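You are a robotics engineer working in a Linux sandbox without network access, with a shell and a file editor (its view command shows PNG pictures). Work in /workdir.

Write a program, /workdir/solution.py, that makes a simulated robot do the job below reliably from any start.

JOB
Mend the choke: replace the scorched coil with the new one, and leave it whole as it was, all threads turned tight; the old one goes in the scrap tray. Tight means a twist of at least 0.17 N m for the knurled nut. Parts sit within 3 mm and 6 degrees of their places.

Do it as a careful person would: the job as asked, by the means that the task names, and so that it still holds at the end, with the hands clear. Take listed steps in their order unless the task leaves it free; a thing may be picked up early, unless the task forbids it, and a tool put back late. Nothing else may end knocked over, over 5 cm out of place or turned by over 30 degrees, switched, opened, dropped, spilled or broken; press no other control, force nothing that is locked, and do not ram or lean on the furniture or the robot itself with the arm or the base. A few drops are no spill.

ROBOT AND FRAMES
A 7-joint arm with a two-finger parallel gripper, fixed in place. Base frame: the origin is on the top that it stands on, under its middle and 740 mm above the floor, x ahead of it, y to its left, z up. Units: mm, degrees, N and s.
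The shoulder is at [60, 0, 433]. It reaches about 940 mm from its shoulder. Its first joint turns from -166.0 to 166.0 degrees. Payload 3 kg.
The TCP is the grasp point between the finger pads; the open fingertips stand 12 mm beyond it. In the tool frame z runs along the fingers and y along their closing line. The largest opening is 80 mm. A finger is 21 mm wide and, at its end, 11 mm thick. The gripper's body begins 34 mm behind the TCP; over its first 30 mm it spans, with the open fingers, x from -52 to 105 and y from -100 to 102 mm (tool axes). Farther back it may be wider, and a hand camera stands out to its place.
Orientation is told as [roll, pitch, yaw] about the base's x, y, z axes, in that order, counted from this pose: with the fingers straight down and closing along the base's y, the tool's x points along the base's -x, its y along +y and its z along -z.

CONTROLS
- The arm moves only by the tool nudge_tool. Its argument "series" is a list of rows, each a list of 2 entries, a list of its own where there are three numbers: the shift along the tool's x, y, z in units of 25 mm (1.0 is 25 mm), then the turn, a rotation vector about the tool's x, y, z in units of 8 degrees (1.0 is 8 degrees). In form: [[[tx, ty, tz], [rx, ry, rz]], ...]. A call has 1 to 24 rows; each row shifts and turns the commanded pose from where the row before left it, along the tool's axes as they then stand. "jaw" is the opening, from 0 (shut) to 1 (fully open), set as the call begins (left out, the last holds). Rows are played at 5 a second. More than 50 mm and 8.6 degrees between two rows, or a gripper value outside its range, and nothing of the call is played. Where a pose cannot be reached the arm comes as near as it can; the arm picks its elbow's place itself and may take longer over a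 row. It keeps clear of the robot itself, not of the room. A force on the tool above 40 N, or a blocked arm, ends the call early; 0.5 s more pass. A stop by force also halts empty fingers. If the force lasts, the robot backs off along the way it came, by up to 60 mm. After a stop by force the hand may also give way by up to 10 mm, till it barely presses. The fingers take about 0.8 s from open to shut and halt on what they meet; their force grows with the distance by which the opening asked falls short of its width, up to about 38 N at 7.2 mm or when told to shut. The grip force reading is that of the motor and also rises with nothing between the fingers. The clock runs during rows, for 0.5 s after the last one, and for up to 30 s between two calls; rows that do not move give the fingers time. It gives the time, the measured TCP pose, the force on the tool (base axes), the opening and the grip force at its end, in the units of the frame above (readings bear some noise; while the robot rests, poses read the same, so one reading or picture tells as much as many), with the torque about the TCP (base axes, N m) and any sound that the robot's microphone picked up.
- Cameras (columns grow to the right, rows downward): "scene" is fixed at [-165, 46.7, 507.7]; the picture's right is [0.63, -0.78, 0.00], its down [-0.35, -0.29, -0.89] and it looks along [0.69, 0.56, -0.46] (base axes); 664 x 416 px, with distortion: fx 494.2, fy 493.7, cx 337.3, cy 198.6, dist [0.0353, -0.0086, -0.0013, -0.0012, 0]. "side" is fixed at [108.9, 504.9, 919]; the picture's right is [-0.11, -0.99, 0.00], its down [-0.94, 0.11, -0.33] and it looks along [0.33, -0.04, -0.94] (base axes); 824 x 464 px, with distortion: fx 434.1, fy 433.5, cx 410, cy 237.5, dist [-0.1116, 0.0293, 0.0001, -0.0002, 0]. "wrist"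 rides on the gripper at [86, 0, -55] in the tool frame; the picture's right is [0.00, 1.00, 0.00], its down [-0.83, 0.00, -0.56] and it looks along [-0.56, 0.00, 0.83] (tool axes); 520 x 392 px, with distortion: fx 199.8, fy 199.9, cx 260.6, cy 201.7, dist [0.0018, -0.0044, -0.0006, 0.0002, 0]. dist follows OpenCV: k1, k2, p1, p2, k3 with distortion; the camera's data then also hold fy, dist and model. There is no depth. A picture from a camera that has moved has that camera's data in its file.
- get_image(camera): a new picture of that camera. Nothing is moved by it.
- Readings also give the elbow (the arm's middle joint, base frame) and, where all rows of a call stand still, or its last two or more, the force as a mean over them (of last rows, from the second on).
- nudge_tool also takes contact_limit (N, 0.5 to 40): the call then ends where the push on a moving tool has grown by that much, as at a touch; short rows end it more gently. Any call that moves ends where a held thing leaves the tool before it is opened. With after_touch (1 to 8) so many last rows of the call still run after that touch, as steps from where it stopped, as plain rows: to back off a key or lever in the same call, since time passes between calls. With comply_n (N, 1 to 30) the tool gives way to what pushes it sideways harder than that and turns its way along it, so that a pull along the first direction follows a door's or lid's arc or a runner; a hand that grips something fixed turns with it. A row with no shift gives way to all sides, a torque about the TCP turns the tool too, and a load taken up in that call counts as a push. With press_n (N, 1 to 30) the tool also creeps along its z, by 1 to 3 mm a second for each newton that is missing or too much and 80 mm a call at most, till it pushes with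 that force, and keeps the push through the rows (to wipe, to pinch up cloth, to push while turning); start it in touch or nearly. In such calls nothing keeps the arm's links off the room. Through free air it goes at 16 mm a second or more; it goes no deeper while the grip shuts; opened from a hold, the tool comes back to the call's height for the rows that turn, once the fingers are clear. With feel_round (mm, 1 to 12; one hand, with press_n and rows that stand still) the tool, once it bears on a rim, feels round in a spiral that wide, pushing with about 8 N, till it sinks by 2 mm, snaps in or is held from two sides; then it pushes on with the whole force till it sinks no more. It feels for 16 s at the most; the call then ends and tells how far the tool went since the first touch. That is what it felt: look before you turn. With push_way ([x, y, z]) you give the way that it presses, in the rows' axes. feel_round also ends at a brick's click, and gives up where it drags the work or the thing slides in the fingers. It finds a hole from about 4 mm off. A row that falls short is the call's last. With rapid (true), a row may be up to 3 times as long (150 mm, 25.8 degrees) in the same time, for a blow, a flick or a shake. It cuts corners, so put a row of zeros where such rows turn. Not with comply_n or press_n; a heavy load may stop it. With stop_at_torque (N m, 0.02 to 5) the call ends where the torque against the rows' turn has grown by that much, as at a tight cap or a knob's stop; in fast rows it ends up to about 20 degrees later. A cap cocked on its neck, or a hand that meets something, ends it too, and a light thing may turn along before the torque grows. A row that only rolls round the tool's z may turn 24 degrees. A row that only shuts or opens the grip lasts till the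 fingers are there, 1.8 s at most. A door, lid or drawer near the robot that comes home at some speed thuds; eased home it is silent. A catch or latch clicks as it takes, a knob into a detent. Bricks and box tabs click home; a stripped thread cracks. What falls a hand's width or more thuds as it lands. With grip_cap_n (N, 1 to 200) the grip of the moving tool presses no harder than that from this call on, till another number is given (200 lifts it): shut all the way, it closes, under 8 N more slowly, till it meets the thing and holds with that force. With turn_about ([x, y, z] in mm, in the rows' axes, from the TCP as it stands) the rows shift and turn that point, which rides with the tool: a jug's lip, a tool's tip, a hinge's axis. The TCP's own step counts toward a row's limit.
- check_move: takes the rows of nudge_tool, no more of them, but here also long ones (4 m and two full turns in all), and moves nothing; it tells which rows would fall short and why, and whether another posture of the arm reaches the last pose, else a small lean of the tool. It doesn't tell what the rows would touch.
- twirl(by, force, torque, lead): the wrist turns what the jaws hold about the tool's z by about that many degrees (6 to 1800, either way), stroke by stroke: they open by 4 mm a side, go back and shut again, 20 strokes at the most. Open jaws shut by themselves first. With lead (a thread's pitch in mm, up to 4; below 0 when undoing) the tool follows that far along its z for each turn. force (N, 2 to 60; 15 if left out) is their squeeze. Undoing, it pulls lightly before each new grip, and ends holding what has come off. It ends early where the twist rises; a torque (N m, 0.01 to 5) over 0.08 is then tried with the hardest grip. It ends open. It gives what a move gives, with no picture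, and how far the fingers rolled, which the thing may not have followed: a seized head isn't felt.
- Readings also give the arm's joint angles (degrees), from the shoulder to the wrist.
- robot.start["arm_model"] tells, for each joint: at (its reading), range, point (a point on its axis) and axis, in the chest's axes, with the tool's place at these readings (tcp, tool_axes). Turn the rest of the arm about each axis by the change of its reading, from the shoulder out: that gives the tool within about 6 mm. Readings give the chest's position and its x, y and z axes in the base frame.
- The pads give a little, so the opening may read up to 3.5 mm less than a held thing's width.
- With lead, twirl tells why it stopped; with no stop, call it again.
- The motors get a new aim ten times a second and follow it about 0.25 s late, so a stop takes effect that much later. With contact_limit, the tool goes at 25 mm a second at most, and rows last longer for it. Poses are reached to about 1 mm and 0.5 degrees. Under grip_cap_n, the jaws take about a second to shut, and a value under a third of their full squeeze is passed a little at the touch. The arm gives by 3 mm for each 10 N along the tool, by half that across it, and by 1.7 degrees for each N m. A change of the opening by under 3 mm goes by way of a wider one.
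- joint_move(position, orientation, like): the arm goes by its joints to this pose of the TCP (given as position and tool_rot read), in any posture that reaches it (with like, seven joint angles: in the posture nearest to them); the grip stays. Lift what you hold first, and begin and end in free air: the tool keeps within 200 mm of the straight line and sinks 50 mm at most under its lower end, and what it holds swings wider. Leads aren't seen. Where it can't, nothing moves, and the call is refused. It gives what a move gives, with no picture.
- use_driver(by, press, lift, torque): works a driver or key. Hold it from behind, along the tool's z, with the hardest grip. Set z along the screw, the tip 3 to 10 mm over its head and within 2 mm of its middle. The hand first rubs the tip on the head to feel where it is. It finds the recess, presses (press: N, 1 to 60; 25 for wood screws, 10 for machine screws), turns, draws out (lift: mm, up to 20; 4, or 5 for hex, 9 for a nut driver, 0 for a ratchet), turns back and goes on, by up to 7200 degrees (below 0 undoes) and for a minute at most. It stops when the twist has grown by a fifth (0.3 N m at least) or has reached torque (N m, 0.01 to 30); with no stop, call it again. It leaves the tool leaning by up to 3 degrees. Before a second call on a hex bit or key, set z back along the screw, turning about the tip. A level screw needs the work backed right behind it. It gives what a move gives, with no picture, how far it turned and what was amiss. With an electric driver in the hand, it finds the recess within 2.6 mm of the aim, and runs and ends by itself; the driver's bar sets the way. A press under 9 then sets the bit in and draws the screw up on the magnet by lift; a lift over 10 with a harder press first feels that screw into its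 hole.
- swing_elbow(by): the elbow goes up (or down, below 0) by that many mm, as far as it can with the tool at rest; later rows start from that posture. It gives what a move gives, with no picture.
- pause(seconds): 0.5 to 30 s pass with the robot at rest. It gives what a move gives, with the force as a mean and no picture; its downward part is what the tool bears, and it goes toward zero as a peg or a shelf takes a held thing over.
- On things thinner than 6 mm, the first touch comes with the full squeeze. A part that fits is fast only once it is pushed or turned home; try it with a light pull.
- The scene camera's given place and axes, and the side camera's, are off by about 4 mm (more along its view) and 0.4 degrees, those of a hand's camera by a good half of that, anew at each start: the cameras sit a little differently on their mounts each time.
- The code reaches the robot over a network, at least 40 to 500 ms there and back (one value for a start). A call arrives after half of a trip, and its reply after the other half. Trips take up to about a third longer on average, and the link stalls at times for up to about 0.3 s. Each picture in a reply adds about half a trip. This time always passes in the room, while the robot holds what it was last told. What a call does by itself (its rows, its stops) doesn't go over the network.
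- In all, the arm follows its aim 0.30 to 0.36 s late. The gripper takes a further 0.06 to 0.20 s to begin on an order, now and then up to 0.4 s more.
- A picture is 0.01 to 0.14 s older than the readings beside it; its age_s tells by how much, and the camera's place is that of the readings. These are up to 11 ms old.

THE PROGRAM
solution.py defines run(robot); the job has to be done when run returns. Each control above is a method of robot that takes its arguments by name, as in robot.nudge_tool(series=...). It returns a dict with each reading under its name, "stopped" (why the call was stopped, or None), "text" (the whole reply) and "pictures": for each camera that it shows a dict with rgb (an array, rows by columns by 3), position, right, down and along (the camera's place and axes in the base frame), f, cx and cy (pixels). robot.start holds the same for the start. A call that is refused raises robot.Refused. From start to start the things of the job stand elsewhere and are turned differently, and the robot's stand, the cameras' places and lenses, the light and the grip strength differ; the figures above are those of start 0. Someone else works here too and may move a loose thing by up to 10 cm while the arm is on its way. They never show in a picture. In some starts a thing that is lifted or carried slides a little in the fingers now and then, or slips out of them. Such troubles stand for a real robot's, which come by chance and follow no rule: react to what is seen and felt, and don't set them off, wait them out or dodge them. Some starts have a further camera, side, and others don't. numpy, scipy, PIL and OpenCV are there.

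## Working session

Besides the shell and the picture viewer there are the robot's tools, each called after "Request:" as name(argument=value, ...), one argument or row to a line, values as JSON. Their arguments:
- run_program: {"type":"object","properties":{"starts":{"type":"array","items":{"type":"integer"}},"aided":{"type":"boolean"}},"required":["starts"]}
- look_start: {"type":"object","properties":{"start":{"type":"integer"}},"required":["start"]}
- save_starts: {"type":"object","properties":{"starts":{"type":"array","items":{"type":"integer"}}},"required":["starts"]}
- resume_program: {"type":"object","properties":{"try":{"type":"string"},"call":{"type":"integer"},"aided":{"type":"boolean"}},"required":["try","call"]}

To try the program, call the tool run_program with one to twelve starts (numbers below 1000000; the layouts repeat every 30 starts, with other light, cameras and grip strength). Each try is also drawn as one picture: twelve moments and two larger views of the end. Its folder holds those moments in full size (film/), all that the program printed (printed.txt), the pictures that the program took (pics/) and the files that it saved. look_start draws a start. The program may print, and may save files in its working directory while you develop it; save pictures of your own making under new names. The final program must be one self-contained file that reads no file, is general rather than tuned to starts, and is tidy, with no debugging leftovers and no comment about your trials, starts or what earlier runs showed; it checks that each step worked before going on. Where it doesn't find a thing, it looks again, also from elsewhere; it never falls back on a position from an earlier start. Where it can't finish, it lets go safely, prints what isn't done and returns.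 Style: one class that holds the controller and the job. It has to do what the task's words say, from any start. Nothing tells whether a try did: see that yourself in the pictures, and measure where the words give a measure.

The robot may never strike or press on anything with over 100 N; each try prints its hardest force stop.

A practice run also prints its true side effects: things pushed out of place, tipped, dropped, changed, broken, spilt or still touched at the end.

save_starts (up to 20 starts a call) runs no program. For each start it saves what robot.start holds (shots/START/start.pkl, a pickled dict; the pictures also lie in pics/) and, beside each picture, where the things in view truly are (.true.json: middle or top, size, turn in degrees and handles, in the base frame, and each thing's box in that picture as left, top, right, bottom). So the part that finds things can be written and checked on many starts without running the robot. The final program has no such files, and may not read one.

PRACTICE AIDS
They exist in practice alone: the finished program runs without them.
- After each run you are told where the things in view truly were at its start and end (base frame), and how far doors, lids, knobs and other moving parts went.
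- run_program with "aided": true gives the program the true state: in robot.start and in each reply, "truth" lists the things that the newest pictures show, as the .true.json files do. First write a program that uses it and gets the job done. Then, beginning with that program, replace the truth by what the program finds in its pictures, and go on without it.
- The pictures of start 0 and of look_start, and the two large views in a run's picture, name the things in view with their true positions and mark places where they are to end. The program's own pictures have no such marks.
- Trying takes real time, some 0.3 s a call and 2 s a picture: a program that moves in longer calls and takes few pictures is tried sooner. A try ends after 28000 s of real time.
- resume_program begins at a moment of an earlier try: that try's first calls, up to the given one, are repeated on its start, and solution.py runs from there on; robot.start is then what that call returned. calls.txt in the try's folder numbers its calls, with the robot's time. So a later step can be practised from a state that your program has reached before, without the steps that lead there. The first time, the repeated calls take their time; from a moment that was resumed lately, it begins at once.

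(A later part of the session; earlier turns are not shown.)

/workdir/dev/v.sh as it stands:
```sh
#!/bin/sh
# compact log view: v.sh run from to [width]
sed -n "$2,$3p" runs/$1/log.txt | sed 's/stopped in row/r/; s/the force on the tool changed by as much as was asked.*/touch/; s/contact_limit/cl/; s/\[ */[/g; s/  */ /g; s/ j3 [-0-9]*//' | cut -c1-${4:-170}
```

View /workdir/runs/023_start3/film.png

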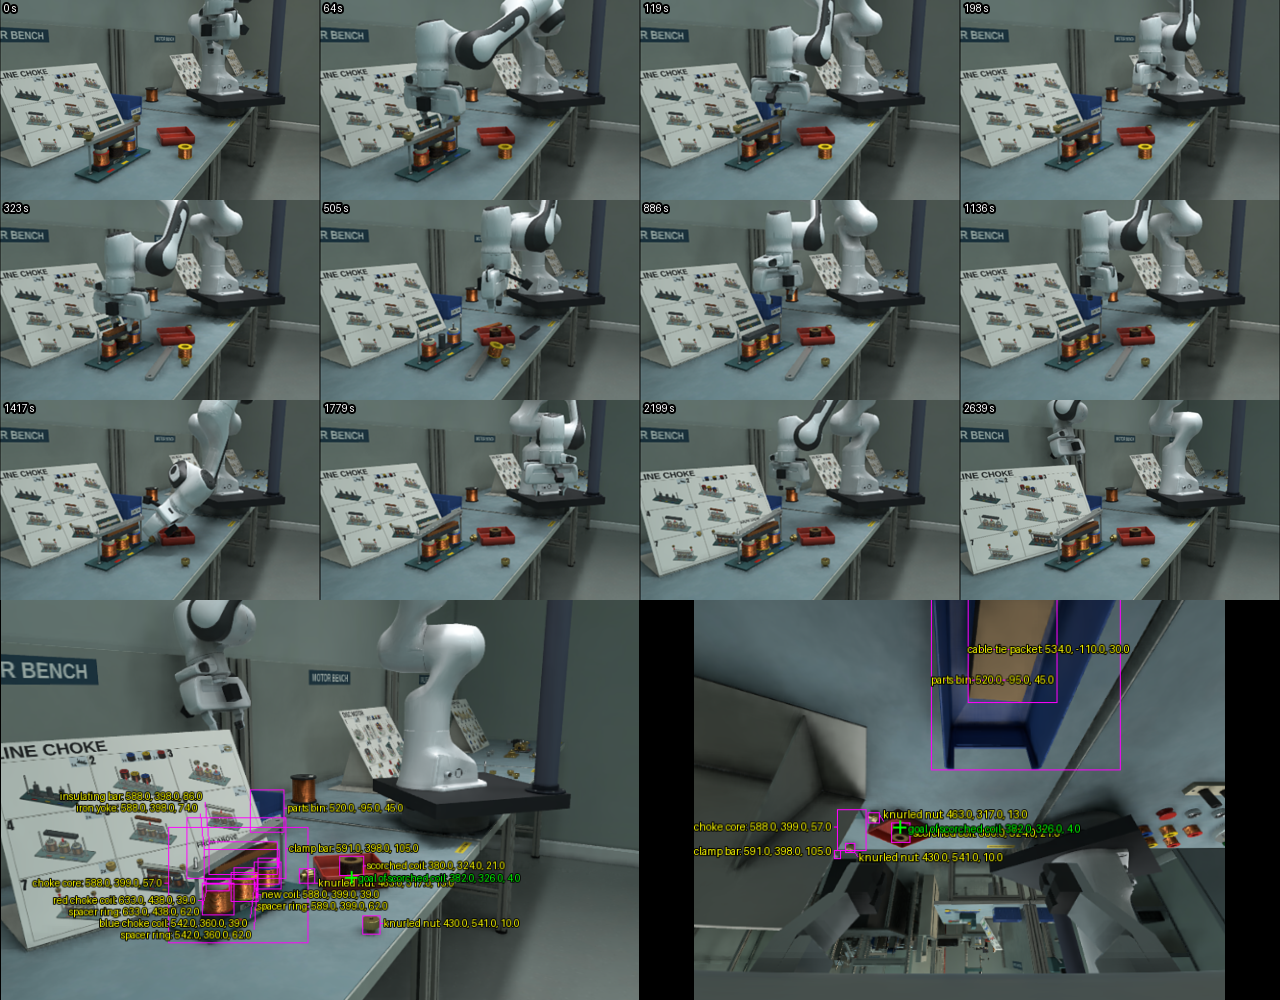

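```bash
cd /workdir; ls runs/023_start3 runs/023_start3/* | head -30; dev/v.sh 023_start3 735 985 190 | grep -v 'look$' | grep -v ' jaw=1 $' | grep -v 'op 79.9 $' | grep -v 'op 80.0 $'
```

```text
runs/023_start3/calls.txt
runs/023_start3/film.png
runs/023_start3/log.pkl
runs/023_start3/log.txt
runs/023_start3/map.npz
runs/023_start3/printed.txt
runs/023_start3/solution.py

runs/023_start3:
calls.txt
film.png
log.pkl
log.txt
map.npz
printed.txt
solution.py
 #469 1285s n20 [290.5 239.3 14.8] 223.8 e [0.1 -0.7 -0.7] [0.1 0.1 -0.1] F [-0.1 0.9 -0.6] T0.02 op 38.5 cl=5 
 #470 1287s n2 [290.5 239.4 14.6] 223.8 e [0.1 -0.6 -0.9] [-0.3 0.3 -0.1] F [-0. -0.2 -0.1] T0.00 op 23.7 jaw=0.00 
 #471 1289s n5 [290.6 238.6 40. ] 223.8 e [0.2 -1.4 -0.5] [-0.3 0.3 -0.1] F [0.6 0.5 -0.7] T0.03 op 23.7 cl=15 
 > insert
 #472 1292s n9 [461.8 310.6 138.3] 235.2 e [0.3 -0.8 -1.3] [-0.1 0.3 0. ] F [-0.2 0.6 0.2] T0.03 op 23.7 
 INDUCED knurled nut [-152.7 15.6 123.7]
 #473 1294s n2 [509.8 330.5 139. ] 238.4 e [-0.6 -1.3 -0.6] [-0.2 0.3 -0.2] F [0.2 -0.7 -0.4] T-0.02 op 28.5 jaw=0.36 heard: thud
 #474 1296s n2 [509.9 330.4 138.8] 238.4 e [-0.5 -1.4 -0.8] [-0.1 0.3 0.3] F [-0. 0.1 -0. ] T-0.01 op 0.0 jaw=0.00 
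 !! InterruptedError the knurled nut slipped out of the fingers
> back_off
 #475 1297s n2 [509.9 330.4 138.8] 238.4 e [-0.5 -1.4 -0.8] [-0.1 0.3 0.3] F [0.3 -0.1 0. ] T-0.02 op 39.9 jaw=0.50 
 #476 1299s n1 [510.1 331. 164.3] 238.4 e [-0.3 -0.8 -0.7] [-0.1 0.3 0.3] F [0.5 -0.7 -0.2] T0.01 op 39.9 
> put_on knurled nut
 > hunt knurled nut
 #479 1303s n4 [510.7 330.2 164.4] 131.3 e [0.8 0.2 -0.6] [0.2 0.1 -0.1] F [-0.4 0.6 0.6] T-0.01 op 80.2 
 #482 1307s n4 [510.2 329.8 164.3] 41.3 e [0.1 -0.2 -0.6] [0. -0.1 -0.4] F [-0.3 0.9 -0.3] T0.02 op 80.2 
 #485 1310s n4 [509.8 330.7 164.5] -48.7 e [-0.2 0.7 -0.4] [-0. -0.1 -0.5] F [-0.8 -0.4 0.3] T-0.03 op 80.2 
 > locate knurled nut [view,view,view,view] [510.1 330.8 138.2] 140
 = [(0.5, [473.0, 317.0, -0.0], 3)]
 = bench [-140.7 12.8 0. ] 0 ERR [-1.1 -0.3 -0. ] yaw 70.4 tilt 0
 > pick_up knurled nut
 > plan_grasp knurled nut
 = None
 > drag knurled nut
 > plan_drag knurled nut
 = [466.6 318.2 35.4] [0. 30. 0.] [-7. 18.7 0. ] top
 #488 1344s n10 [510.4 330.2 165.2] 180.0 e [0.4 0.1 0.3] [-0.3 -0.2 0.2] F [0.3 0.2 0.7] T-0.03 op 80.2 
 #489 1346s n4 [467.6 318.4 144.4] 180.0 e [1. 0.2 -0.6] [-0.1 0.2 -0. ] F [-1.8 -0.1 -0.7] T0.04 op 0.1 jaw=0 
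 #491 1354s n29 [466.6 318.4 35.5] 179.9 e [-0. 0.2 8.1] [-0.3 0.1 -0.1] F [-0.6 0.3 0.9] T0.00 op 0.1 cl=4 STOP r 3: touch
 #492 1356s n5 [466.6 318.4 35.2] 180.0 e [0. 0. -0.3] [0.2 0. 0.1] F [-2.4 -0.5 9.3] T0.02 op 0.1 press_n=10 push_way=[-0.50,-0.00,0.87] 
 #493 1358s n4 [459.6 338.3 31.2] 180.0 e [-0. 1.2 -4. ] [-0.1 -0.2 0. ] F [-0.8 0.1 6.5] T-0.01 op 0.1 press_n=10 push_way=[-0.50,-0.00,0.87] 
 #494 1360s n5 [459.1 337. 48.5] 180.0 e [-0.5 -1.3 -2.7] [-0. 0. 0.] F [-0.5 0.1 0.1] T-0.02 op 0.1 
 !! InterruptedError the fingers cannot get round the knurled nut
> back_off
 #495 1362s n2 [459.3 337. 48.5] 180.0 e [0.1 -0.3 -0.5] [0. -0.1 0. ] F [-0.2 0. -0.1] T0.01 op 40.0 jaw=0.50 
 #496 1363s n3 [460.2 336.8 163.8] 180.0 e [1. -0.5 -1.2] [0. 0. -0.] F [-0.5 0.1 0. ] T0.01 op 40.0 
> put_on knurled nut
 > hunt knurled nut
 #499 1368s n4 [465.7 334.6 165.4] 134.6 e [0.7 -0.4 0.3] [0.2 0.1 -0.6] F [0. 0.8 -0.4] T0.00 op 80.1 
 #502 1372s n4 [465.2 334.7 165. ] 44.6 e [0. -0.2 -0.1] [0.1 0.1 -0.1] F [0.6 0.6 -0.3] T0.03 op 80.1 
 #505 1376s n4 [465.4 334.7 164.9] -45.4 e [0.3 -0.3 -0.1] [0.1 -0. -0.2] F [0.4 0.1 -0.8] T-0.03 op 80.1 
 > locate knurled nut [view,view,view,view] [465.9 335.4 14. ] 140
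 = [(0.51, [479.0, 325.0, 6.0], 59), (0.21, [380.0, 325.0, 29.0], 13)]
 = astray [-130.4 15.3 6.3] 59 ERR [-0.5 0.1 0.4] yaw 62.2 tilt 56
 > pick_up knurled nut
 > plan_grasp knurled nut
 = None
 > drag knurled nut
 > plan_drag knurled nut
 = [468.2 331.3 42.3] [0. 45. 0.] [1.1 -20. 0. ] top
 #508 1409s n8 [465.4 334.8 165.2] 135.0 e [0.4 -0.2 0.2] [-0.1 -0.2 0.2] F [-0.6 -0.3 0.2] T0.00 op 80.1 
 #509 1411s n6 [467.7 330.2 144.7] 135.0 e [-0.5 -1.1 -0.3] [0.1 -0.2 -0.2] F [0.8 0. -0.8] T-0.01 op 0.1 jaw=0 
 #511 1419s n28 [467.8 331.2 42.1] 134.8 e [-0.4 -0.1 7.8] [0.1 -0.1 -0.2] F [-0.3 1. 0.7] T-0.02 op 0.1 cl=4 STOP r 3: touch
 #512 1421s n5 [468.4 332. 41.6] 134.7 e [0.6 0.8 -0.5] [0.1 -0.2 0. ] F [-0.4 0.2 8.4] T0.02 op 0.1 press_n=10 push_way=[-0.71,0.00,0.71] 
 #513 1423s n5 [469.5 309.6 40.2] 134.7 e [-0. -2.4 -1.4] [-0.1 0.1 -0. ] F [1. -2. 4.7] T-0.02 op 0.1 press_n=10 push_way=[-0.71,0.00,0.71] 
 #514 1425s n4 [469.4 309.9 58.9] 134.7 e [-0.1 0.3 -1.3] [-0. 0.1 0. ] F [0.1 -0.1 0. ] T-0.02 op 0.1 
 !! InterruptedError the fingers cannot get round the knurled nut
> back_off
 #515 1426s n2 [469.3 310. 59. ] 134.8 e [-0.1 0.2 -0.2] [-0. 0. 0.] F [-0.3 0.1 0. ] T-0.02 op 40.1 jaw=0.50 
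 #516 1428s n3 [468.6 310.2 164. ] 134.8 e [-0.8 0.4 -1. ] [-0. 0.2 0.3] F [0.8 -0.4 0. ] T0.01 op 40.1 
> put_on knurled nut
 > hunt knurled nut
 #517 1430s n4 [469.4 310.3 164.1] 222.1 e [0.4 0.3 -0.4] [-0.1 0.3 0.2] F [0.1 -1.1 -0.1] T0.04 op 40.1 
 > locate knurled nut [view,view,view,view] [469.5 310.7 13.5] 140
 = [(0.32, [475.0, 319.0, 13.0], 101), (0.23, [381.0, 325.0, 30.0], 9)]
 > locate knurled nut [view,view,view,view] [469.5 310.7 13.5] 330
 = [(0.4, [474.0, 316.0, 15.0], 87)]
 > locate knurled nut [view,view,view,view] [460.9 311.9 16.2] 30
 = [(0.35, [460.0, 326.0, 14.0], 104)]
 > locate knurled nut [view,view,view,view] [469.5 310.7 13.5] 180
 = [(0.38, [475.0, 316.0, 15.0], 99), (0.26, [410.0, 327.0, 47.0], 88)]
 > locate knurled nut [view,view,view,view] [461.6 313.1 12.8] 30
 = [(0.35, [460.0, 326.0, 13.0], 104), (0.33, [461.0, 304.0, 12.0], 77)]
 > locate knurled nut [view,view,view,view] [396.1 326.7 48. ] 30
 = [(0.23, [379.0, 324.0, 34.0], 7)]
 > locate knurled nut [view,view,view,view] [474.3 314.3 0. ] 350
 = [(0.41, [473.0, 316.0, 15.0], 82)]
 > locate knurled nut [view,view,view,view] [459.5 311.9 16.5] 30
 = [(0.37, [471.0, 319.0, 11.0], 80)]
 > locate knurled nut [view,view,view,view] [175.3 507.1 0. ] 350
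 = [(0.42, [463.0, 326.0, 9.0], 81), (0.44, [83.0, 209.0, 15.0], 103), (0.39, [113.0, 232.0, 9.0], 78)]
 > locate knurled nut [view,view,view,view] [465.1 312.1 11. ] 30
 = [(0.36, [474.0, 320.0, 14.0], 97), (0.33, [447.0, 313.0, 11.0], 80)]
 > locate knurled nut [view,view,view,view] [73. 218.3 11.5] 30
 = [(0.34, [64.0, 221.0, 5.0], 70), (0.34, [64.0, 224.0, 8.0], 69), (0.3, [67.0, 226.0, 8.0], 68)]
 > locate knurled nut [view,view,view,view] [102.6 241.4 12.3] 30
 = [(0.27, [79.0, 240.0, 11.0], 99), (0.32, [68.0, 226.0, 5.0], 71)]
 > locate knurled nut [view,view,view,view] [579.4 -25.5 0. ] 350
```

```bash
cd /workdir; cat > dev/w.sh <<'E'
#!/bin/sh
# the decisions only: w.sh run from to
sed -n "$2,$3p" runs/$1/log.txt | grep -n -v -E '^ *(#[0-9]+ look|> (back_off|hunt|plan_|pick_up|drag|locate|put_on|take_off))' | grep -E '!!| = |STOP|press_n|INDUCED|heard|> ' | sed 's/stopped in row/r/; s/the force on the tool changed by as much as was asked.*/touch/; s/the force on the tool passed its limit/FORCE/; s/contact_limit/cl/; s/\[ */[/g; s/  */ /g; s/ j3 [-0-9]*//; s/InterruptedError //; s/push_way.*//; s/\] \[[-0-9. ]*\] F/] F/' | cut -c1-${4:-130}
E
chmod +x dev/w.sh; dev/w.sh 023_start1 155 640
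```

```text
2: > search_choke [view] [507.3 514. 0. ] 125
3: = <[506.8 513.3 0. ] 28.5> ERR [-0.2 -0.7 -0.5] yaw -0.5 tilt 0 [(0.65, 834), (0.65, 834), (0.39, 875), (0.28, 912)]
7: > set_aside
9: INDUCED iron yoke [-24.1 -60. 100.8]
12: !! the iron yoke slipped out of the fingers
31: = [(0.58, [515.0, 440.0, 5.0], 4), (0.38, [586.0, 376.0, 1.0], 20), (0.32, [424.0, 346.0, 23.0], 96)]
32: = bench [-28.6 -68.4 0. ] 0 ERR [-0.1 0.2 -6. ] yaw 0.1 tilt 5
35: = None
38: = [514.9 440.2 26. ] [0. 0. -0.] [5.5 -19.2 0. ] top
41: #128 354s n30 [515.3 440.6 32.8] 120.0 e [0.4 0.4 14.8] F [0. -0.5 0.8] T-0.02 op 0.0 cl=4 STOP r 24: touch
43: !! the fingers cannot get round the iron yoke
62: = [(0.59, [515.0, 440.0, 5.0], 6), (0.28, [421.0, 362.0, 16.0], 109), (0.22, [547.0, 449.0, 6.0], 8)]
63: = bench [-28.7 -68.7 0. ] 0 ERR [-0.1 -0. -6. ] yaw 0.2 tilt 5
66: = None
69: = [514.9 440. 26. ] [0. 0. 0.] [-4.8 -19.4 0. ] top
72: #146 413s n31 [514.9 439.7 32.9] 119.8 e [0. -0.3 14.9] F [-0.3 -0.5 -0.3] T0.02 op 0.0 cl=4 STOP r 24: touch
74: !! the fingers cannot get round the iron yoke
93: = [(0.58, [515.0, 440.0, 5.0], 6), (0.22, [547.0, 449.0, 5.0], 7)]
94: = bench [-28.9 -68.8 0. ] 0 ERR [-0.3 -1.2 -6. ] yaw 0.2 tilt 5
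97: = None
100: = [514.7 442.4 29.4] [-0. -30. -0.] [5.6 -19.2 0. ] top
103: #164 472s n29 [514.3 441.5 35.9] 90.0 e [-0.4 -0.9 14.5] F [0.2 0.6 0.4] T-0.02 op 0.1 cl=4 STOP r 24: touch
105: !! the fingers cannot get round the iron yoke
124: = [(0.55, [515.0, 440.0, 6.0], 6), (0.27, [441.0, 380.0, 21.0], 93), (0.22, [547.0, 450.0, 6.0], 9)]
125: = astray [-28.6 -68.9 6.1] 6 ERR [0.4 -0.5 0.1] yaw 0.2 tilt 5
128: = None
131: = [461.2 413.8 37.1] [0. 0. 0.] [-17.1 -10.4 0. ] top
134: #183 533s n28 [461.4 414.1 37.4] 120.0 e [0.2 0.3 8.3] F [0.3 -0.3 0.4] T-0.03 op 0.0 cl=4 STOP r 3: touch
135: #184 535s n5 [462.2 414.6 37. ] 120.1 e [0.8 0.5 -0.4] F [-1.4 -1.3 8.9] T0.01 op 0.0 press_n=10 
136: #185 537s n5 [446.8 405.4 36.2] 120.0 e [1.7 1.2 -0.8] F [3.4 1.8 8.6] T0.02 op 0.0 press_n=10 
138: !! the fingers cannot get round the iron yoke
157: = [(0.58, [500.0, 431.0, 5.0], 6), (0.27, [406.0, 353.0, 15.0], 110), (0.27, [543.0, 387.0, 23.0], 91)]
158: = astray [-46.2 -69.2 6.2] 6 ERR [0. -0.1 0.2] yaw 0.2 tilt 5
161: = None
164: = [439.4 409.7 40. ] [-0. -15. -0.] [26.3 -14.4 0. ] top
167: #203 596s n27 [439.3 410.1 39.5] 89.8 e [-0.1 0.4 7.5] F [-0.3 0.1 0.1] T-0.01 op 0.0 cl=4 STOP r 24: touch
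168: #204 598s n5 [439.7 411.1 38.9] 89.9 e [0.4 1. -0.6] F [-1.8 -0.5 8.6] T0.00 op 0.0 press_n=10 
169: #205 600s n6 [464.3 397.7 39.3] 90.1 e [-1.7 1. 0.4] F [-4.5 2. 11.2] T0.00 op 0.0 press_n=10 
171: !! the fingers cannot get round the iron yoke
190: = [(0.55, [523.0, 424.0, 6.0], 6), (0.4, [551.0, 435.0, 4.0], 5), (0.4, [553.0, 358.0, 1.0], 19)]
191: = bench [-29.5 -86.4 0. ] 0 ERR [-0.4 -1. -6. ] yaw -0.0 tilt 5
194: = None
197: = [499.9 404.8 26. ] [0. 0. 0.] [-2.1 19.9 0. ] top
200: #223 659s n30 [500.7 404.7 35.2] 90.1 e [0.8 -0.1 17.2] F [0.4 1.3 0.1] T0.00 op 0.0 cl=4 STOP r 24: touch
202: !! the fingers cannot get round the iron yoke
221: = [(0.53, [523.0, 424.0, 5.0], 6), (0.37, [554.0, 436.0, 2.0], 7)]
222: = astray [-28.9 -86.2 6.4] 6 ERR [0.4 0.1 0.3] yaw -0.1 tilt 5
225: = None
228: = [535.3 393.8 15. ] [0. 0. 0.] [-7.1 18.7 0. ] push
235: !! the fingers cannot get round the iron yoke
254: = [(0.56, [516.0, 443.0, -0.0], 1), (0.31, [586.0, 411.0, 24.0], 90)]
255: = bench [-26.4 -66.8 0. ] 0 ERR [0.1 0.7 0. ] yaw 0.3 tilt 0
258: = None
261: = [556.9 456.6 26. ] [0. 0. -0.] [18.6 7.3 0. ] top
264: #263 786s n30 [556.7 456.7 26. ] 120.2 e [-0.2 0.1 8. ] F [0.2 -0.2 1.1] T0.01 op 0.0 cl=4 STOP r 5: touch
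265: #264 788s n5 [557.7 457.7 26. ] 120.2 e [1. 1. 0.] F [-3.6 -3.3 9.9] T0.03 op 0.0 press_n=10 
266: #265 790s n5 [561.2 459.9 25.9] 120.2 e [-15.1 -5.1 -0.1] F [0. 0.7 1. ] T0.00 op 0.0 press_n=10 
268: !! the fingers cannot get round the iron yoke
287: = [(0.54, [521.0, 446.0, -1.0], 2), (0.31, [584.0, 410.0, 24.0], 92), (0.27, [522.0, 484.0, 21.0], 28)]
288: = bench [-20.4 -66. 0. ] 0 ERR [-0.1 0.3 -0. ] yaw 0.4 tilt 0
291: = None
294: = [535.8 443.9 29.4] [0. 30. 0.] [-16.1 -11.9 0. ] top
296: #283 848s n30 [536.4 443.6 29.7] -30.1 e [0.6 -0.3 8.3] F [0.2 0.9 1.7] T0.04 op 0.3 cl=4 STOP r 4: touch
297: #284 850s n5 [536.7 443.8 29.6] -30.1 e [0.3 0.2 -0.1] F [-2.1 -2.9 9.7] T-0.02 op 0.3 press_n=10 
298: #285 852s n5 [523. 433.6 29.6] -30.0 e [2.4 1.7 -0. ] F [4. 1.5 9.2] T0.01 op 0.3 press_n=10 
300: !! the fingers cannot get round the iron yoke
319: = [(0.57, [512.0, 440.0, -1.0], 1), (0.32, [556.0, 394.0, 23.0], 91), (0.25, [585.0, 411.0, 19.0], 91)]
320: = bench [-31.3 -67.2 0. ] 0 ERR [-0.1 1. -0. ] yaw -0.5 tilt 0
323: = None
326: = [511.9 440. 26. ] [0. 0. 0.] [7. -18.7 0. ] top
329: #304 912s n31 [512.3 440.2 25.9] 119.9 e [0.4 0.2 7.9] F [-0.5 0.7 0. ] T-0.03 op 0.0 cl=4 STOP r 6: touch
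330: #305 914s n5 [513.1 440.8 25.7] 120.0 e [0.8 0.6 -0.2] F [-2.8 -1.5 9.1] T-0.03 op 0.0 press_n=10 
331: #306 916s n5 [520.5 423.5 26. ] 119.9 e [0.4 1.4 0.3] F [0.1 0.7 8.3] T-0.02 op 0.0 press_n=10 
333: !! the fingers cannot get round the iron yoke
352: = [(0.52, [520.0, 423.0, -1.0], 1), (0.22, [474.0, 372.0, 20.0], 90), (0.22, [536.0, 383.0, 15.0], 96)]
353: = bench [-32.6 -85.5 0. ] 0 ERR [-0.5 0.2 0. ] yaw -0.3 tilt 0
356: = None
359: = [557.4 429.2 26. ] [0. 0. -0.] [-18.6 7.3 0. ] top
362: #325 977s n31 [557.9 428.7 25.9] 90.0 e [0.5 -0.5 7.9] F [0. 0. 0.1] T-0.01 op 0.0 cl=4 STOP r 5: touch
363: #326 979s n5 [558.4 429.1 25.8] 90.0 e [0.5 0.4 -0.1] F [-1.7 -1.9 9.3] T0.01 op 0.0 press_n=10 
364: #327 981s n4 [542.5 436.4 25.8] 90.0 e [2.7 0. 0. ] F [4.9 -1.8 10.7] T-0.02 op 0.0 press_n=10 
366: !! the fingers cannot get round the iron yoke
385: = [(0.55, [503.0, 431.0, -1.0], 1), (0.29, [598.0, 417.0, 24.0], 91), (0.29, [542.0, 387.0, 15.0], 91)]
386: = bench [-43.1 -71.1 0. ] 0 ERR [-0.6 -0. 0. ] yaw -0.0 tilt 0
389: = None
392: = [479.6 409.7 26. ] [0. 0. 0.] [19.8 3.1 0. ] top
395: #345 1040s n30 [478.6 410.2 52.7] 90.2 e [-1. 0.5 34.7] F [0. 1. 0.2] T-0.01 op 0.0 cl=4 STOP r 21: touch
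397: !! the fingers cannot get round the iron yoke
416: = [(0.54, [504.0, 431.0, -0.0], 1), (0.26, [550.0, 391.0, 20.0], 92), (0.25, [582.0, 408.0, 20.0], 92)]
417: = bench [-42.8 -71.1 0. ] 0 ERR [-0.4 0.1 0. ] yaw -0.0 tilt 0
420: = None
423: = [479.8 409.8 26. ] [0. 0. 0.] [19.8 3.1 0. ] top
426: #364 1101s n31 [479.3 410.5 25.8] 119.9 e [-0.5 0.7 7.8] F [0.8 0.1 0.7] T-0.03 op 0.0 cl=4 STOP r 5: touch
427: #365 1103s n5 [479.8 410.8 25.8] 119.9 e [0.5 0.3 0. ] F [-2.9 -2.8 9.4] T0.03 op 0.0 press_n=10 
428: #366 1104s n4 [488.7 413.6 26. ] 120.0 e [-10.9 -0.3 0.2] F [0. 0. 0.3] T0.03 op 0.0 press_n=10 
430: !! the fingers cannot get round the iron yoke
449: = [(0.53, [516.0, 436.0, -1.0], 1), (0.32, [583.0, 408.0, 24.0], 94), (0.27, [533.0, 382.0, 14.0], 94)]
450: = bench [-29.4 -73. 0. ] 0 ERR [-0.6 -0.2 0. ] yaw -0.1 tilt 0
453: = None
456: = [556.6 451.5 26. ] [0. 0. 0.] [-83.9 32.5 0. ] top
459: #385 1166s n31 [556.8 451.3 25.8] 135.1 e [0.2 -0.2 7.8] F [0.1 -0.2 1.8] T-0.02 op 0.0 cl=4 STOP r 5: touch
460: #386 1168s n5 [557.3 451.8 25.8] 135.1 e [0.5 0.5 0. ] F [-1.7 -2.2 9.2] T0.02 op 0.0 press_n=10 
461: #387 1172s n19 [485.3 479.1 26. ] 133.1 e [11.9 -5.2 0.2] F [18. -9.6 11. ] T-0.75 op 0.0 press_n=10 
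463: !! the fingers cannot get round the iron yoke
482: = [(0.57, [461.0, 450.0, -1.0], 2), (0.24, [499.0, 585.0, 91.0], 27), (0.2, [525.0, 609.0, 96.0], 35)]
483: = bench [-71.6 -34.3 0. ] 0 ERR [-0.2 -0.4 0. ] yaw -0.1 tilt 0
486: = None
```

View /workdir/runs/023_start1/film.png

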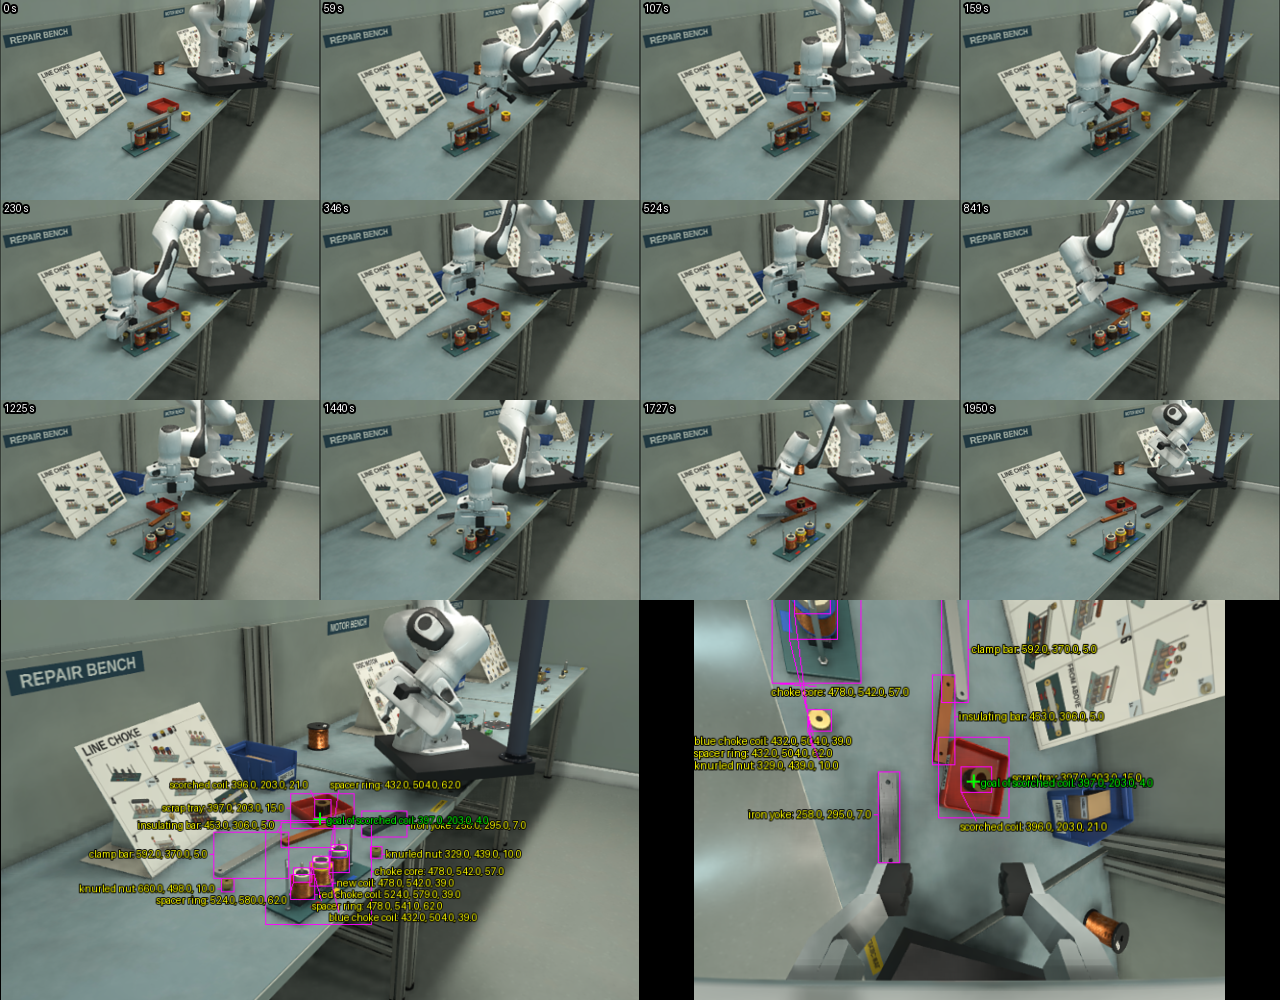

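```bash
cd /workdir; dev/v.sh 023_start1 790 900 150 | grep -v 'look$' | head -90
```

```text
 > search_choke [view] [478.2 541.7 0. ] 200
 = <[477.7 540.3 0. ] 39.0> ERR [-0.3 -1.7 -0.5] yaw -0.0 tilt 0 [(0.59, 1205), (0.59, 1205), (0.25, 1131), (0.42, 861), (0.27, 1200)]
 #501 1471s n5 [478.4 541.6 175.6] 39.0 e [0.7 1.3 0.6] [-0.1 0. -0.5] F [0.7 0.5 0.1] T0.00 op 79.6 jaw=1 stops so far: 2, the hardest at 40 N
 #503 1473s n4 [477.6 541.1 174.3] 129.0 e [-0.4 0.3 -0.9] [-0.3 -0.2 0.1] F [0.6 -0.2 0.5] T-0.03 op 79.6 stops so far: 2, the hardest at 40 N
 #504 1474s n1 [477.2 540.3 174. ] 129.0 e [-0.5 -0. -1. ] [-0.4 -0.2 -0.2] F [0. 0.2 -0.3] T0.02 op 79.6 jaw=1 stops so far: 2, the hardest at 40 N
 #506 1476s n4 [477.5 540.4 174.9] 219.0 e [-0.1 0.1 0.2] [-0. 0.1 0.5] F [0.7 0.6 0.4] T0.01 op 79.6 stops so far: 2, the hardest at 40 N
 #507 1478s n1 [476.5 540.7 174.9] 219.0 e [-1.2 0.4 -0.1] [-0.1 0. 0. ] F [0.3 0.5 -0.9] T0.02 op 79.6 jaw=1 stops so far: 2, the hardest at 40 N
 = <[478. 541.7 0. ] 39.2> ERR [0. -0.3 -0.5] yaw 0.2 tilt 0 [(0.59, 3128)]
> put_on new coil
 > pick_up new coil
 > plan_grasp new coil
 = (array([313.1, 358.5, 36. ]), 225, array([0., 0., 0.]), 'usual', 0, 44, 0)
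 #509 1482s n6 [311.5 357.5 144.9] 225.0 e [-1.6 -1. -0.1] [0.4 -0.3 0.1] F [-0.1 -0.1 -0.8] T-0.01 op 57.8 jaw=0.73 stops so far: 2, the hardest at 4
 #510 1483s n1 [313.4 357.7 120.3] 225.0 e [0.3 -0.8 -0.7] [-0.2 0.1 0.2] F [-0.6 -0.2 -0.5] T-0.02 op 57.8 jaw=0.73 stops so far: 2, the hardest at 4
 > see new coil [view] [313.1 358.5 0. ] 130
 = True <[312.9 358.2 0. ] 0.0> ERR [-0.1 0.2 0. ] yaw 62.0 tilt 0 [(0.77, 143), '206/182/58', (0.29, 122), '45/25/19', (0.21, 144), '113/136/100', (0
 #512 1489s n19 [313.5 357.6 34.6] 225.0 e [0.6 -0.6 -1.4] [-0.2 0.1 0.2] F [-0.6 0.4 0.6] T-0.01 op 57.8 cl=5 stops so far: 2, the hardest at 40 N
 #513 1490s n1 [312.8 358.8 35.7] 225.0 e [-0.1 0.6 -0.3] [-0.2 0.1 0.2] F [0.3 0.3 0.1] T-0.01 op 57.8 cl=5 stops so far: 2, the hardest at 40 N
 #514 1492s n2 [312.7 358.3 35.8] 225.0 e [-0.2 0.1 -0.2] [0.1 0. 0.2] F [0.1 0.2 0.1] T0.01 op 42.2 jaw=0.00 stops so far: 2, the hardest at 40 N
 #515 1494s n5 [313.1 358.7 60.7] 225.0 e [0.2 0.5 -0.3] [0.1 0. 0.2] F [0.3 0.1 -2.4] T-0.01 op 42.2 cl=15 stops so far: 2, the hardest at 40 N
 > insert
 #516 1498s n12 [478.5 543.6 136.5] 254.2 e [0.5 1.9 0.7] [0.2 0. -0.2] F [-0.5 -0.5 -1.8] T-0.02 op 42.2 stops so far: 2, the hardest at 40 N
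 #517 1499s n3 [477.7 541.8 112.8] 254.2 e [-0.3 0.1 0. ] [0.3 -0.1 -0.2] F [-0.5 0. -2. ] T-0.01 op 42.2 stops so far: 2, the hardest at 40 N
 #518 1502s n11 [478.1 540.2 98.7] 254.2 e [0.1 -1.5 -0.1] [-0. 0.2 0.2] F [-1.1 1.4 -2.2] T0.01 op 42.0 cl=2 stops so far: 2, the hardest at 40 N
 #519 1505s n15 [477.7 541. 64.2] 254.4 e [-0.3 -0.7 14.4] [-0.2 0.2 0.2] F [1.7 2.6 -3.7] T-0.01 op 42.0 cl=6 STOP r 9: touch
 #520 1512s n2 [477.9 542.5 57.8] 253.7 e [0.2 1.5 -6.4] [-0.1 -0.1 -0.7] F [-0.1 1. 5. ] T0.02 op 41.6 press_n=8 feel_round=4 STOP r 2: it sank and b
 > is_down
 = True []
 #521 1514s n2 [477.9 542.4 57.8] 253.7 e [0. -0.1 0. ] [-0. -0.1 0. ] F [-0.1 -0.1 -0.2] T-0.02 op 55.8 jaw=0.70 stops so far: 2, the hardest at 40 N
 #522 1515s n3 [478.1 541.7 159.9] 253.7 e [0.2 -0.8 -0.1] [0.1 -0.1 0. ] F [-0.1 -0.5 0.7] T-0.02 op 55.8 stops so far: 2, the hardest at 40 N
 > on_seat new coil [view]
 = True [(0.79, 132), '163/144/40']
> put_on spacer ring
 > pick_up spacer ring
 > plan_grasp spacer ring
 = (array([540.2, 430.9, 13.5]), 109, array([0., 0., 0.]), 'usual', 0, 34, 0)
 #524 1520s n7 [477.8 542. 160. ] 108.8 e [-0.3 0.1 0.1] [0.3 0.1 -0.3] F [-0.3 0.2 0. ] T0.00 op 55.8 stops so far: 2, the hardest at 40 N
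 #525 1521s n3 [542.5 432.6 146. ] 108.8 e [2.3 1.7 1. ] [0.1 0. -0. ] F [1. -0.5 0.4] T-0.04 op 47.7 jaw=0.60 stops so far: 2, the hardest at 40 N
 #526 1522s n2 [538.9 431.3 98.5] 108.8 e [-1.3 0.4 0. ] [-0. 0.1 -0. ] F [-0.5 0.6 0.2] T0.01 op 47.7 jaw=0.60 stops so far: 2, the hardest at 40 N
 > see spacer ring [view] [540.2 430.9 0. ] 130
 = True <[540.5 430.1 0. ] 0.0> ERR [-0.5 0.1 -0.5] yaw -73.0 tilt 0 [(0.74, 107), '136/137/111', (0.29, 107), '38/45/40', (0.24, 108), '115/135/103',
 #528 1528s n20 [539. 428.9 12.9] 108.8 e [-1.5 -1.2 -0.6] [-0. 0.1 -0. ] F [0.2 0. 0.6] T0.01 op 47.7 cl=5 stops so far: 2, the hardest at 40 N
 #529 1529s n1 [540.5 429.6 12.8] 108.8 e [-0. -0.5 -0.7] [-0. 0.1 -0. ] F [-0.9 -0.3 -0.2] T-0.03 op 47.7 cl=5 stops so far: 2, the hardest at 40 N
 #530 1531s n2 [540.5 429.7 12.7] 108.8 e [-0. -0.4 -0.8] [-0. 0.1 -0. ] F [-0.1 -0.1 -0. ] T0.02 op 32.6 jaw=0.00 stops so far: 2, the hardest at 40 
 #531 1533s n5 [540.7 430.3 38. ] 108.8 e [0.2 0.2 -0.5] [-0. 0.1 -0. ] F [-0.9 0.3 -0.4] T0.00 op 32.6 cl=15 stops so far: 2, the hardest at 40 N
 > insert
 #532 1535s n7 [479.5 540.3 90.9] 74.2 e [1.6 -1. -0.8] [-0.2 -0. 0.4] F [0.8 0.8 -0.1] T0.04 op 32.6 stops so far: 2, the hardest at 40 N
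 #533 1536s n1 [478.3 540.6 89.5] 74.2 e [0.4 -0.7 -0.2] [-0.2 -0. -0. ] F [-0.6 -1.1 -0.3] T0.01 op 32.6 stops so far: 2, the hardest at 40 N
 #534 1540s n12 [476.8 541.8 77.5] 74.2 e [-1.1 0.5 1.8] [0.3 -0.2 -0. ] F [0.9 -1.4 0.1] T-0.02 op 32.6 cl=2 STOP r 12: touch
 #535 1548s n2 [477.7 540.4 68.7] 74.3 e [0.9 -1.4 -8.8] [0.3 0.1 0.1] F [-0.1 -1.2 7.1] T-0.01 op 32.6 press_n=8 feel_round=4 STOP r 2: it sank and b
 > is_down
 = True []
 #536 1550s n2 [477.7 540.4 68.6] 74.3 e [0. 0. -0.1] [0. -0. 0.1] F [-0.2 0.2 -0. ] T-0.03 op 46.4 jaw=0.58 stops so far: 2, the hardest at 40 N
 #537 1551s n3 [477.5 539.2 159.8] 74.3 e [-0.2 -1.2 -0.2] [0. -0. 0.1] F [0.7 -0.1 -0.6] T0.02 op 46.4 stops so far: 2, the hardest at 40 N
 > on_seat spacer ring [view]
 = True [(0.83, 84), '149/152/123']
> put_on iron yoke
 > pick_up iron yoke
 > plan_grasp iron yoke
 = (array([549.9, 280. , 14. ]), -6, array([0., 0., 0.]), 'usual', 0, 26, 0)
 #539 1554s n4 [478.4 540.7 159.7] -6.1 e [0.9 1.3 -0.1] [-0.1 -0.1 -0.2] F [0.2 -0.6 0.2] T0.03 op 46.4 stops so far: 2, the hardest at 40 N
 #540 1556s n6 [548.5 280.4 145.2] -6.1 e [-1.4 0.4 0.2] [0.1 -0. -0.2] F [0.4 0.1 0.2] T-0.01 op 39.8 jaw=0.50 stops so far: 2, the hardest at 40 N
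 #541 1558s n2 [550.3 280.2 98.6] -6.1 e [0.4 0.2 -0.4] [-0. 0. -0.2] F [0.2 1. 1.1] T0.01 op 39.8 jaw=0.50 stops so far: 2, the hardest at 40 N
 > see iron yoke [view] [549.9 280. 0. ] 130
 = True <[553.3 279.4 0. ] -5.2> ERR [2.3 0.4 -8. ] yaw -1.2 tilt 7 [(0.24, 188), '109/118/108', (0.24, 184), '110/119/110', (0.23, 193), '108/117/107
 #543 1563s n19 [553.6 280. 22.1] -5.3 e [0.3 0.6 8.1] [0.1 -0. -0.1] F [0.3 -0.2 0.6] T0.00 op 39.8 cl=5 STOP r 18: touch
 !! InterruptedError the fingers came down on something at the iron yoke
> back_off
 #544 1565s n2 [553.2 280. 22.3] -5.3 e [-0.4 0. 0.2] [-0. -0. 0.1] F [-0.1 -0.3 0.6] T-0.01 op 53.4 jaw=0.67 stops so far: 2, the hardest at 40 N
 #545 1567s n4 [554.1 279.3 163.9] -5.3 e [0.5 -0.7 -1.1] [-0.1 0. 0.1] F [0. 0.1 0.5] T0.00 op 53.4 stops so far: 2, the hardest at 40 N
> put_on iron yoke
 > hunt iron yoke
 #546 1569s n3 [554.6 281.2 166.1] -54.7 e [0.6 1.8 2. ] [-0.2 0. -0.1] F [0.1 0.4 -0.8] T-0.04 op 53.4 stops so far: 2, the hardest at 40 N
 #547 1570s n1 [539.7 281.5 166.7] -54.7 e [-0.3 1.5 1.7] [-0.1 0. 0.1] F [0.2 -0.1 -0.6] T0.03 op 79.5 jaw=1 stops so far: 2, the hardest at 40 N
 #549 1573s n4 [540.4 281.7 165.9] 35.3 e [0.5 1. 0.1] [-0.2 0.2 0.3] F [0.5 0.3 -0.7] T-0.03 op 79.5 stops so far: 2, the hardest at 40 N
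 #550 1574s n1 [540.2 280.5 165.8] 35.3 e [0.2 0.5 0.8] [-0.2 0.2 0. ] F [0.3 -0.4 0.5] T0.00 op 79.5 jaw=1 stops so far: 2, the hardest at 40 N
 #552 1576s n4 [540.6 280.1 164.7] 125.3 e [0.5 -0.1 -0.5] [-0.4 -0.4 0.3] F [0.5 0. -1. ] T0.00 op 79.5 stops so far: 2, the hardest at 40 N
 #553 1577s n1 [540.5 280.3 164.8] 125.3 e [0.5 0.3 -0.2] [-0.3 -0.2 0. ] F [-0.7 0.2 0.4] T-0.01 op 79.5 jaw=1 stops so far: 2, the hardest at 40 N
 #555 1579s n4 [541.2 280.9 165.7] 215.3 e [1.1 0.8 0.7] [-0.2 0.1 0.5] F [-0.3 -0.4 -0.3] T-0.03 op 79.5 stops so far: 2, the hardest at 40 N
 #556 1580s n1 [541.2 280.9 165.7] 215.3 e [1.2 0.9 0.7] [-0.2 0.1 0.2] F [0.2 0.6 0. ] T0.00 op 79.5 jaw=1 stops so far: 2, the hardest at 40 N
 > locate iron yoke [view,view,view,view] [553.3 279.4 7. ] 140
 = [(0.55, [551.0, 280.0, 7.0], 6), (0.41, [612.0, 133.0, 6.0], 52), (0.2, [594.0, 353.0, 31.0], 87)]
 = bench [-109.3 -248.7 0. ] 0 ERR [-0.5 -0.1 -8. ] yaw -0.6 tilt 7
 > pick_up iron yoke
 > plan_grasp iron yoke
 = (array([550.5, 279.9, 14. ]), 175, array([0., 0., 0.]), 'usual', 0, 26, 0)
 #558 1613s n5 [551.2 280.9 145.3] 175.4 e [0.7 1. 0.3] [0.1 -0.1 -0. ] F [0.8 0. -0.1] T0.02 op 39.5 jaw=0.50 stops so far: 2, the hardest at 40 N
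 #559 1614s n2 [550.1 280.3 100.5] 175.4 e [-0.4 0.4 1.5] [0.1 -0.1 0.1] F [-0.1 -0.5 0.7] T-0.03 op 39.5 jaw=0.50 stops so far: 2, the hardest at 40 
 > see iron yoke [view] [550.5 279.9 0. ] 130
 = True <[551.4 279.6 0. ] 174.6> ERR [0.4 -0.4 -8. ] yaw -1.4 tilt 7 [(0.43, 159), '46/51/49', (0.3, 161), '48/52/51', (0.4, 159), '45/50/49', (0.42,
```

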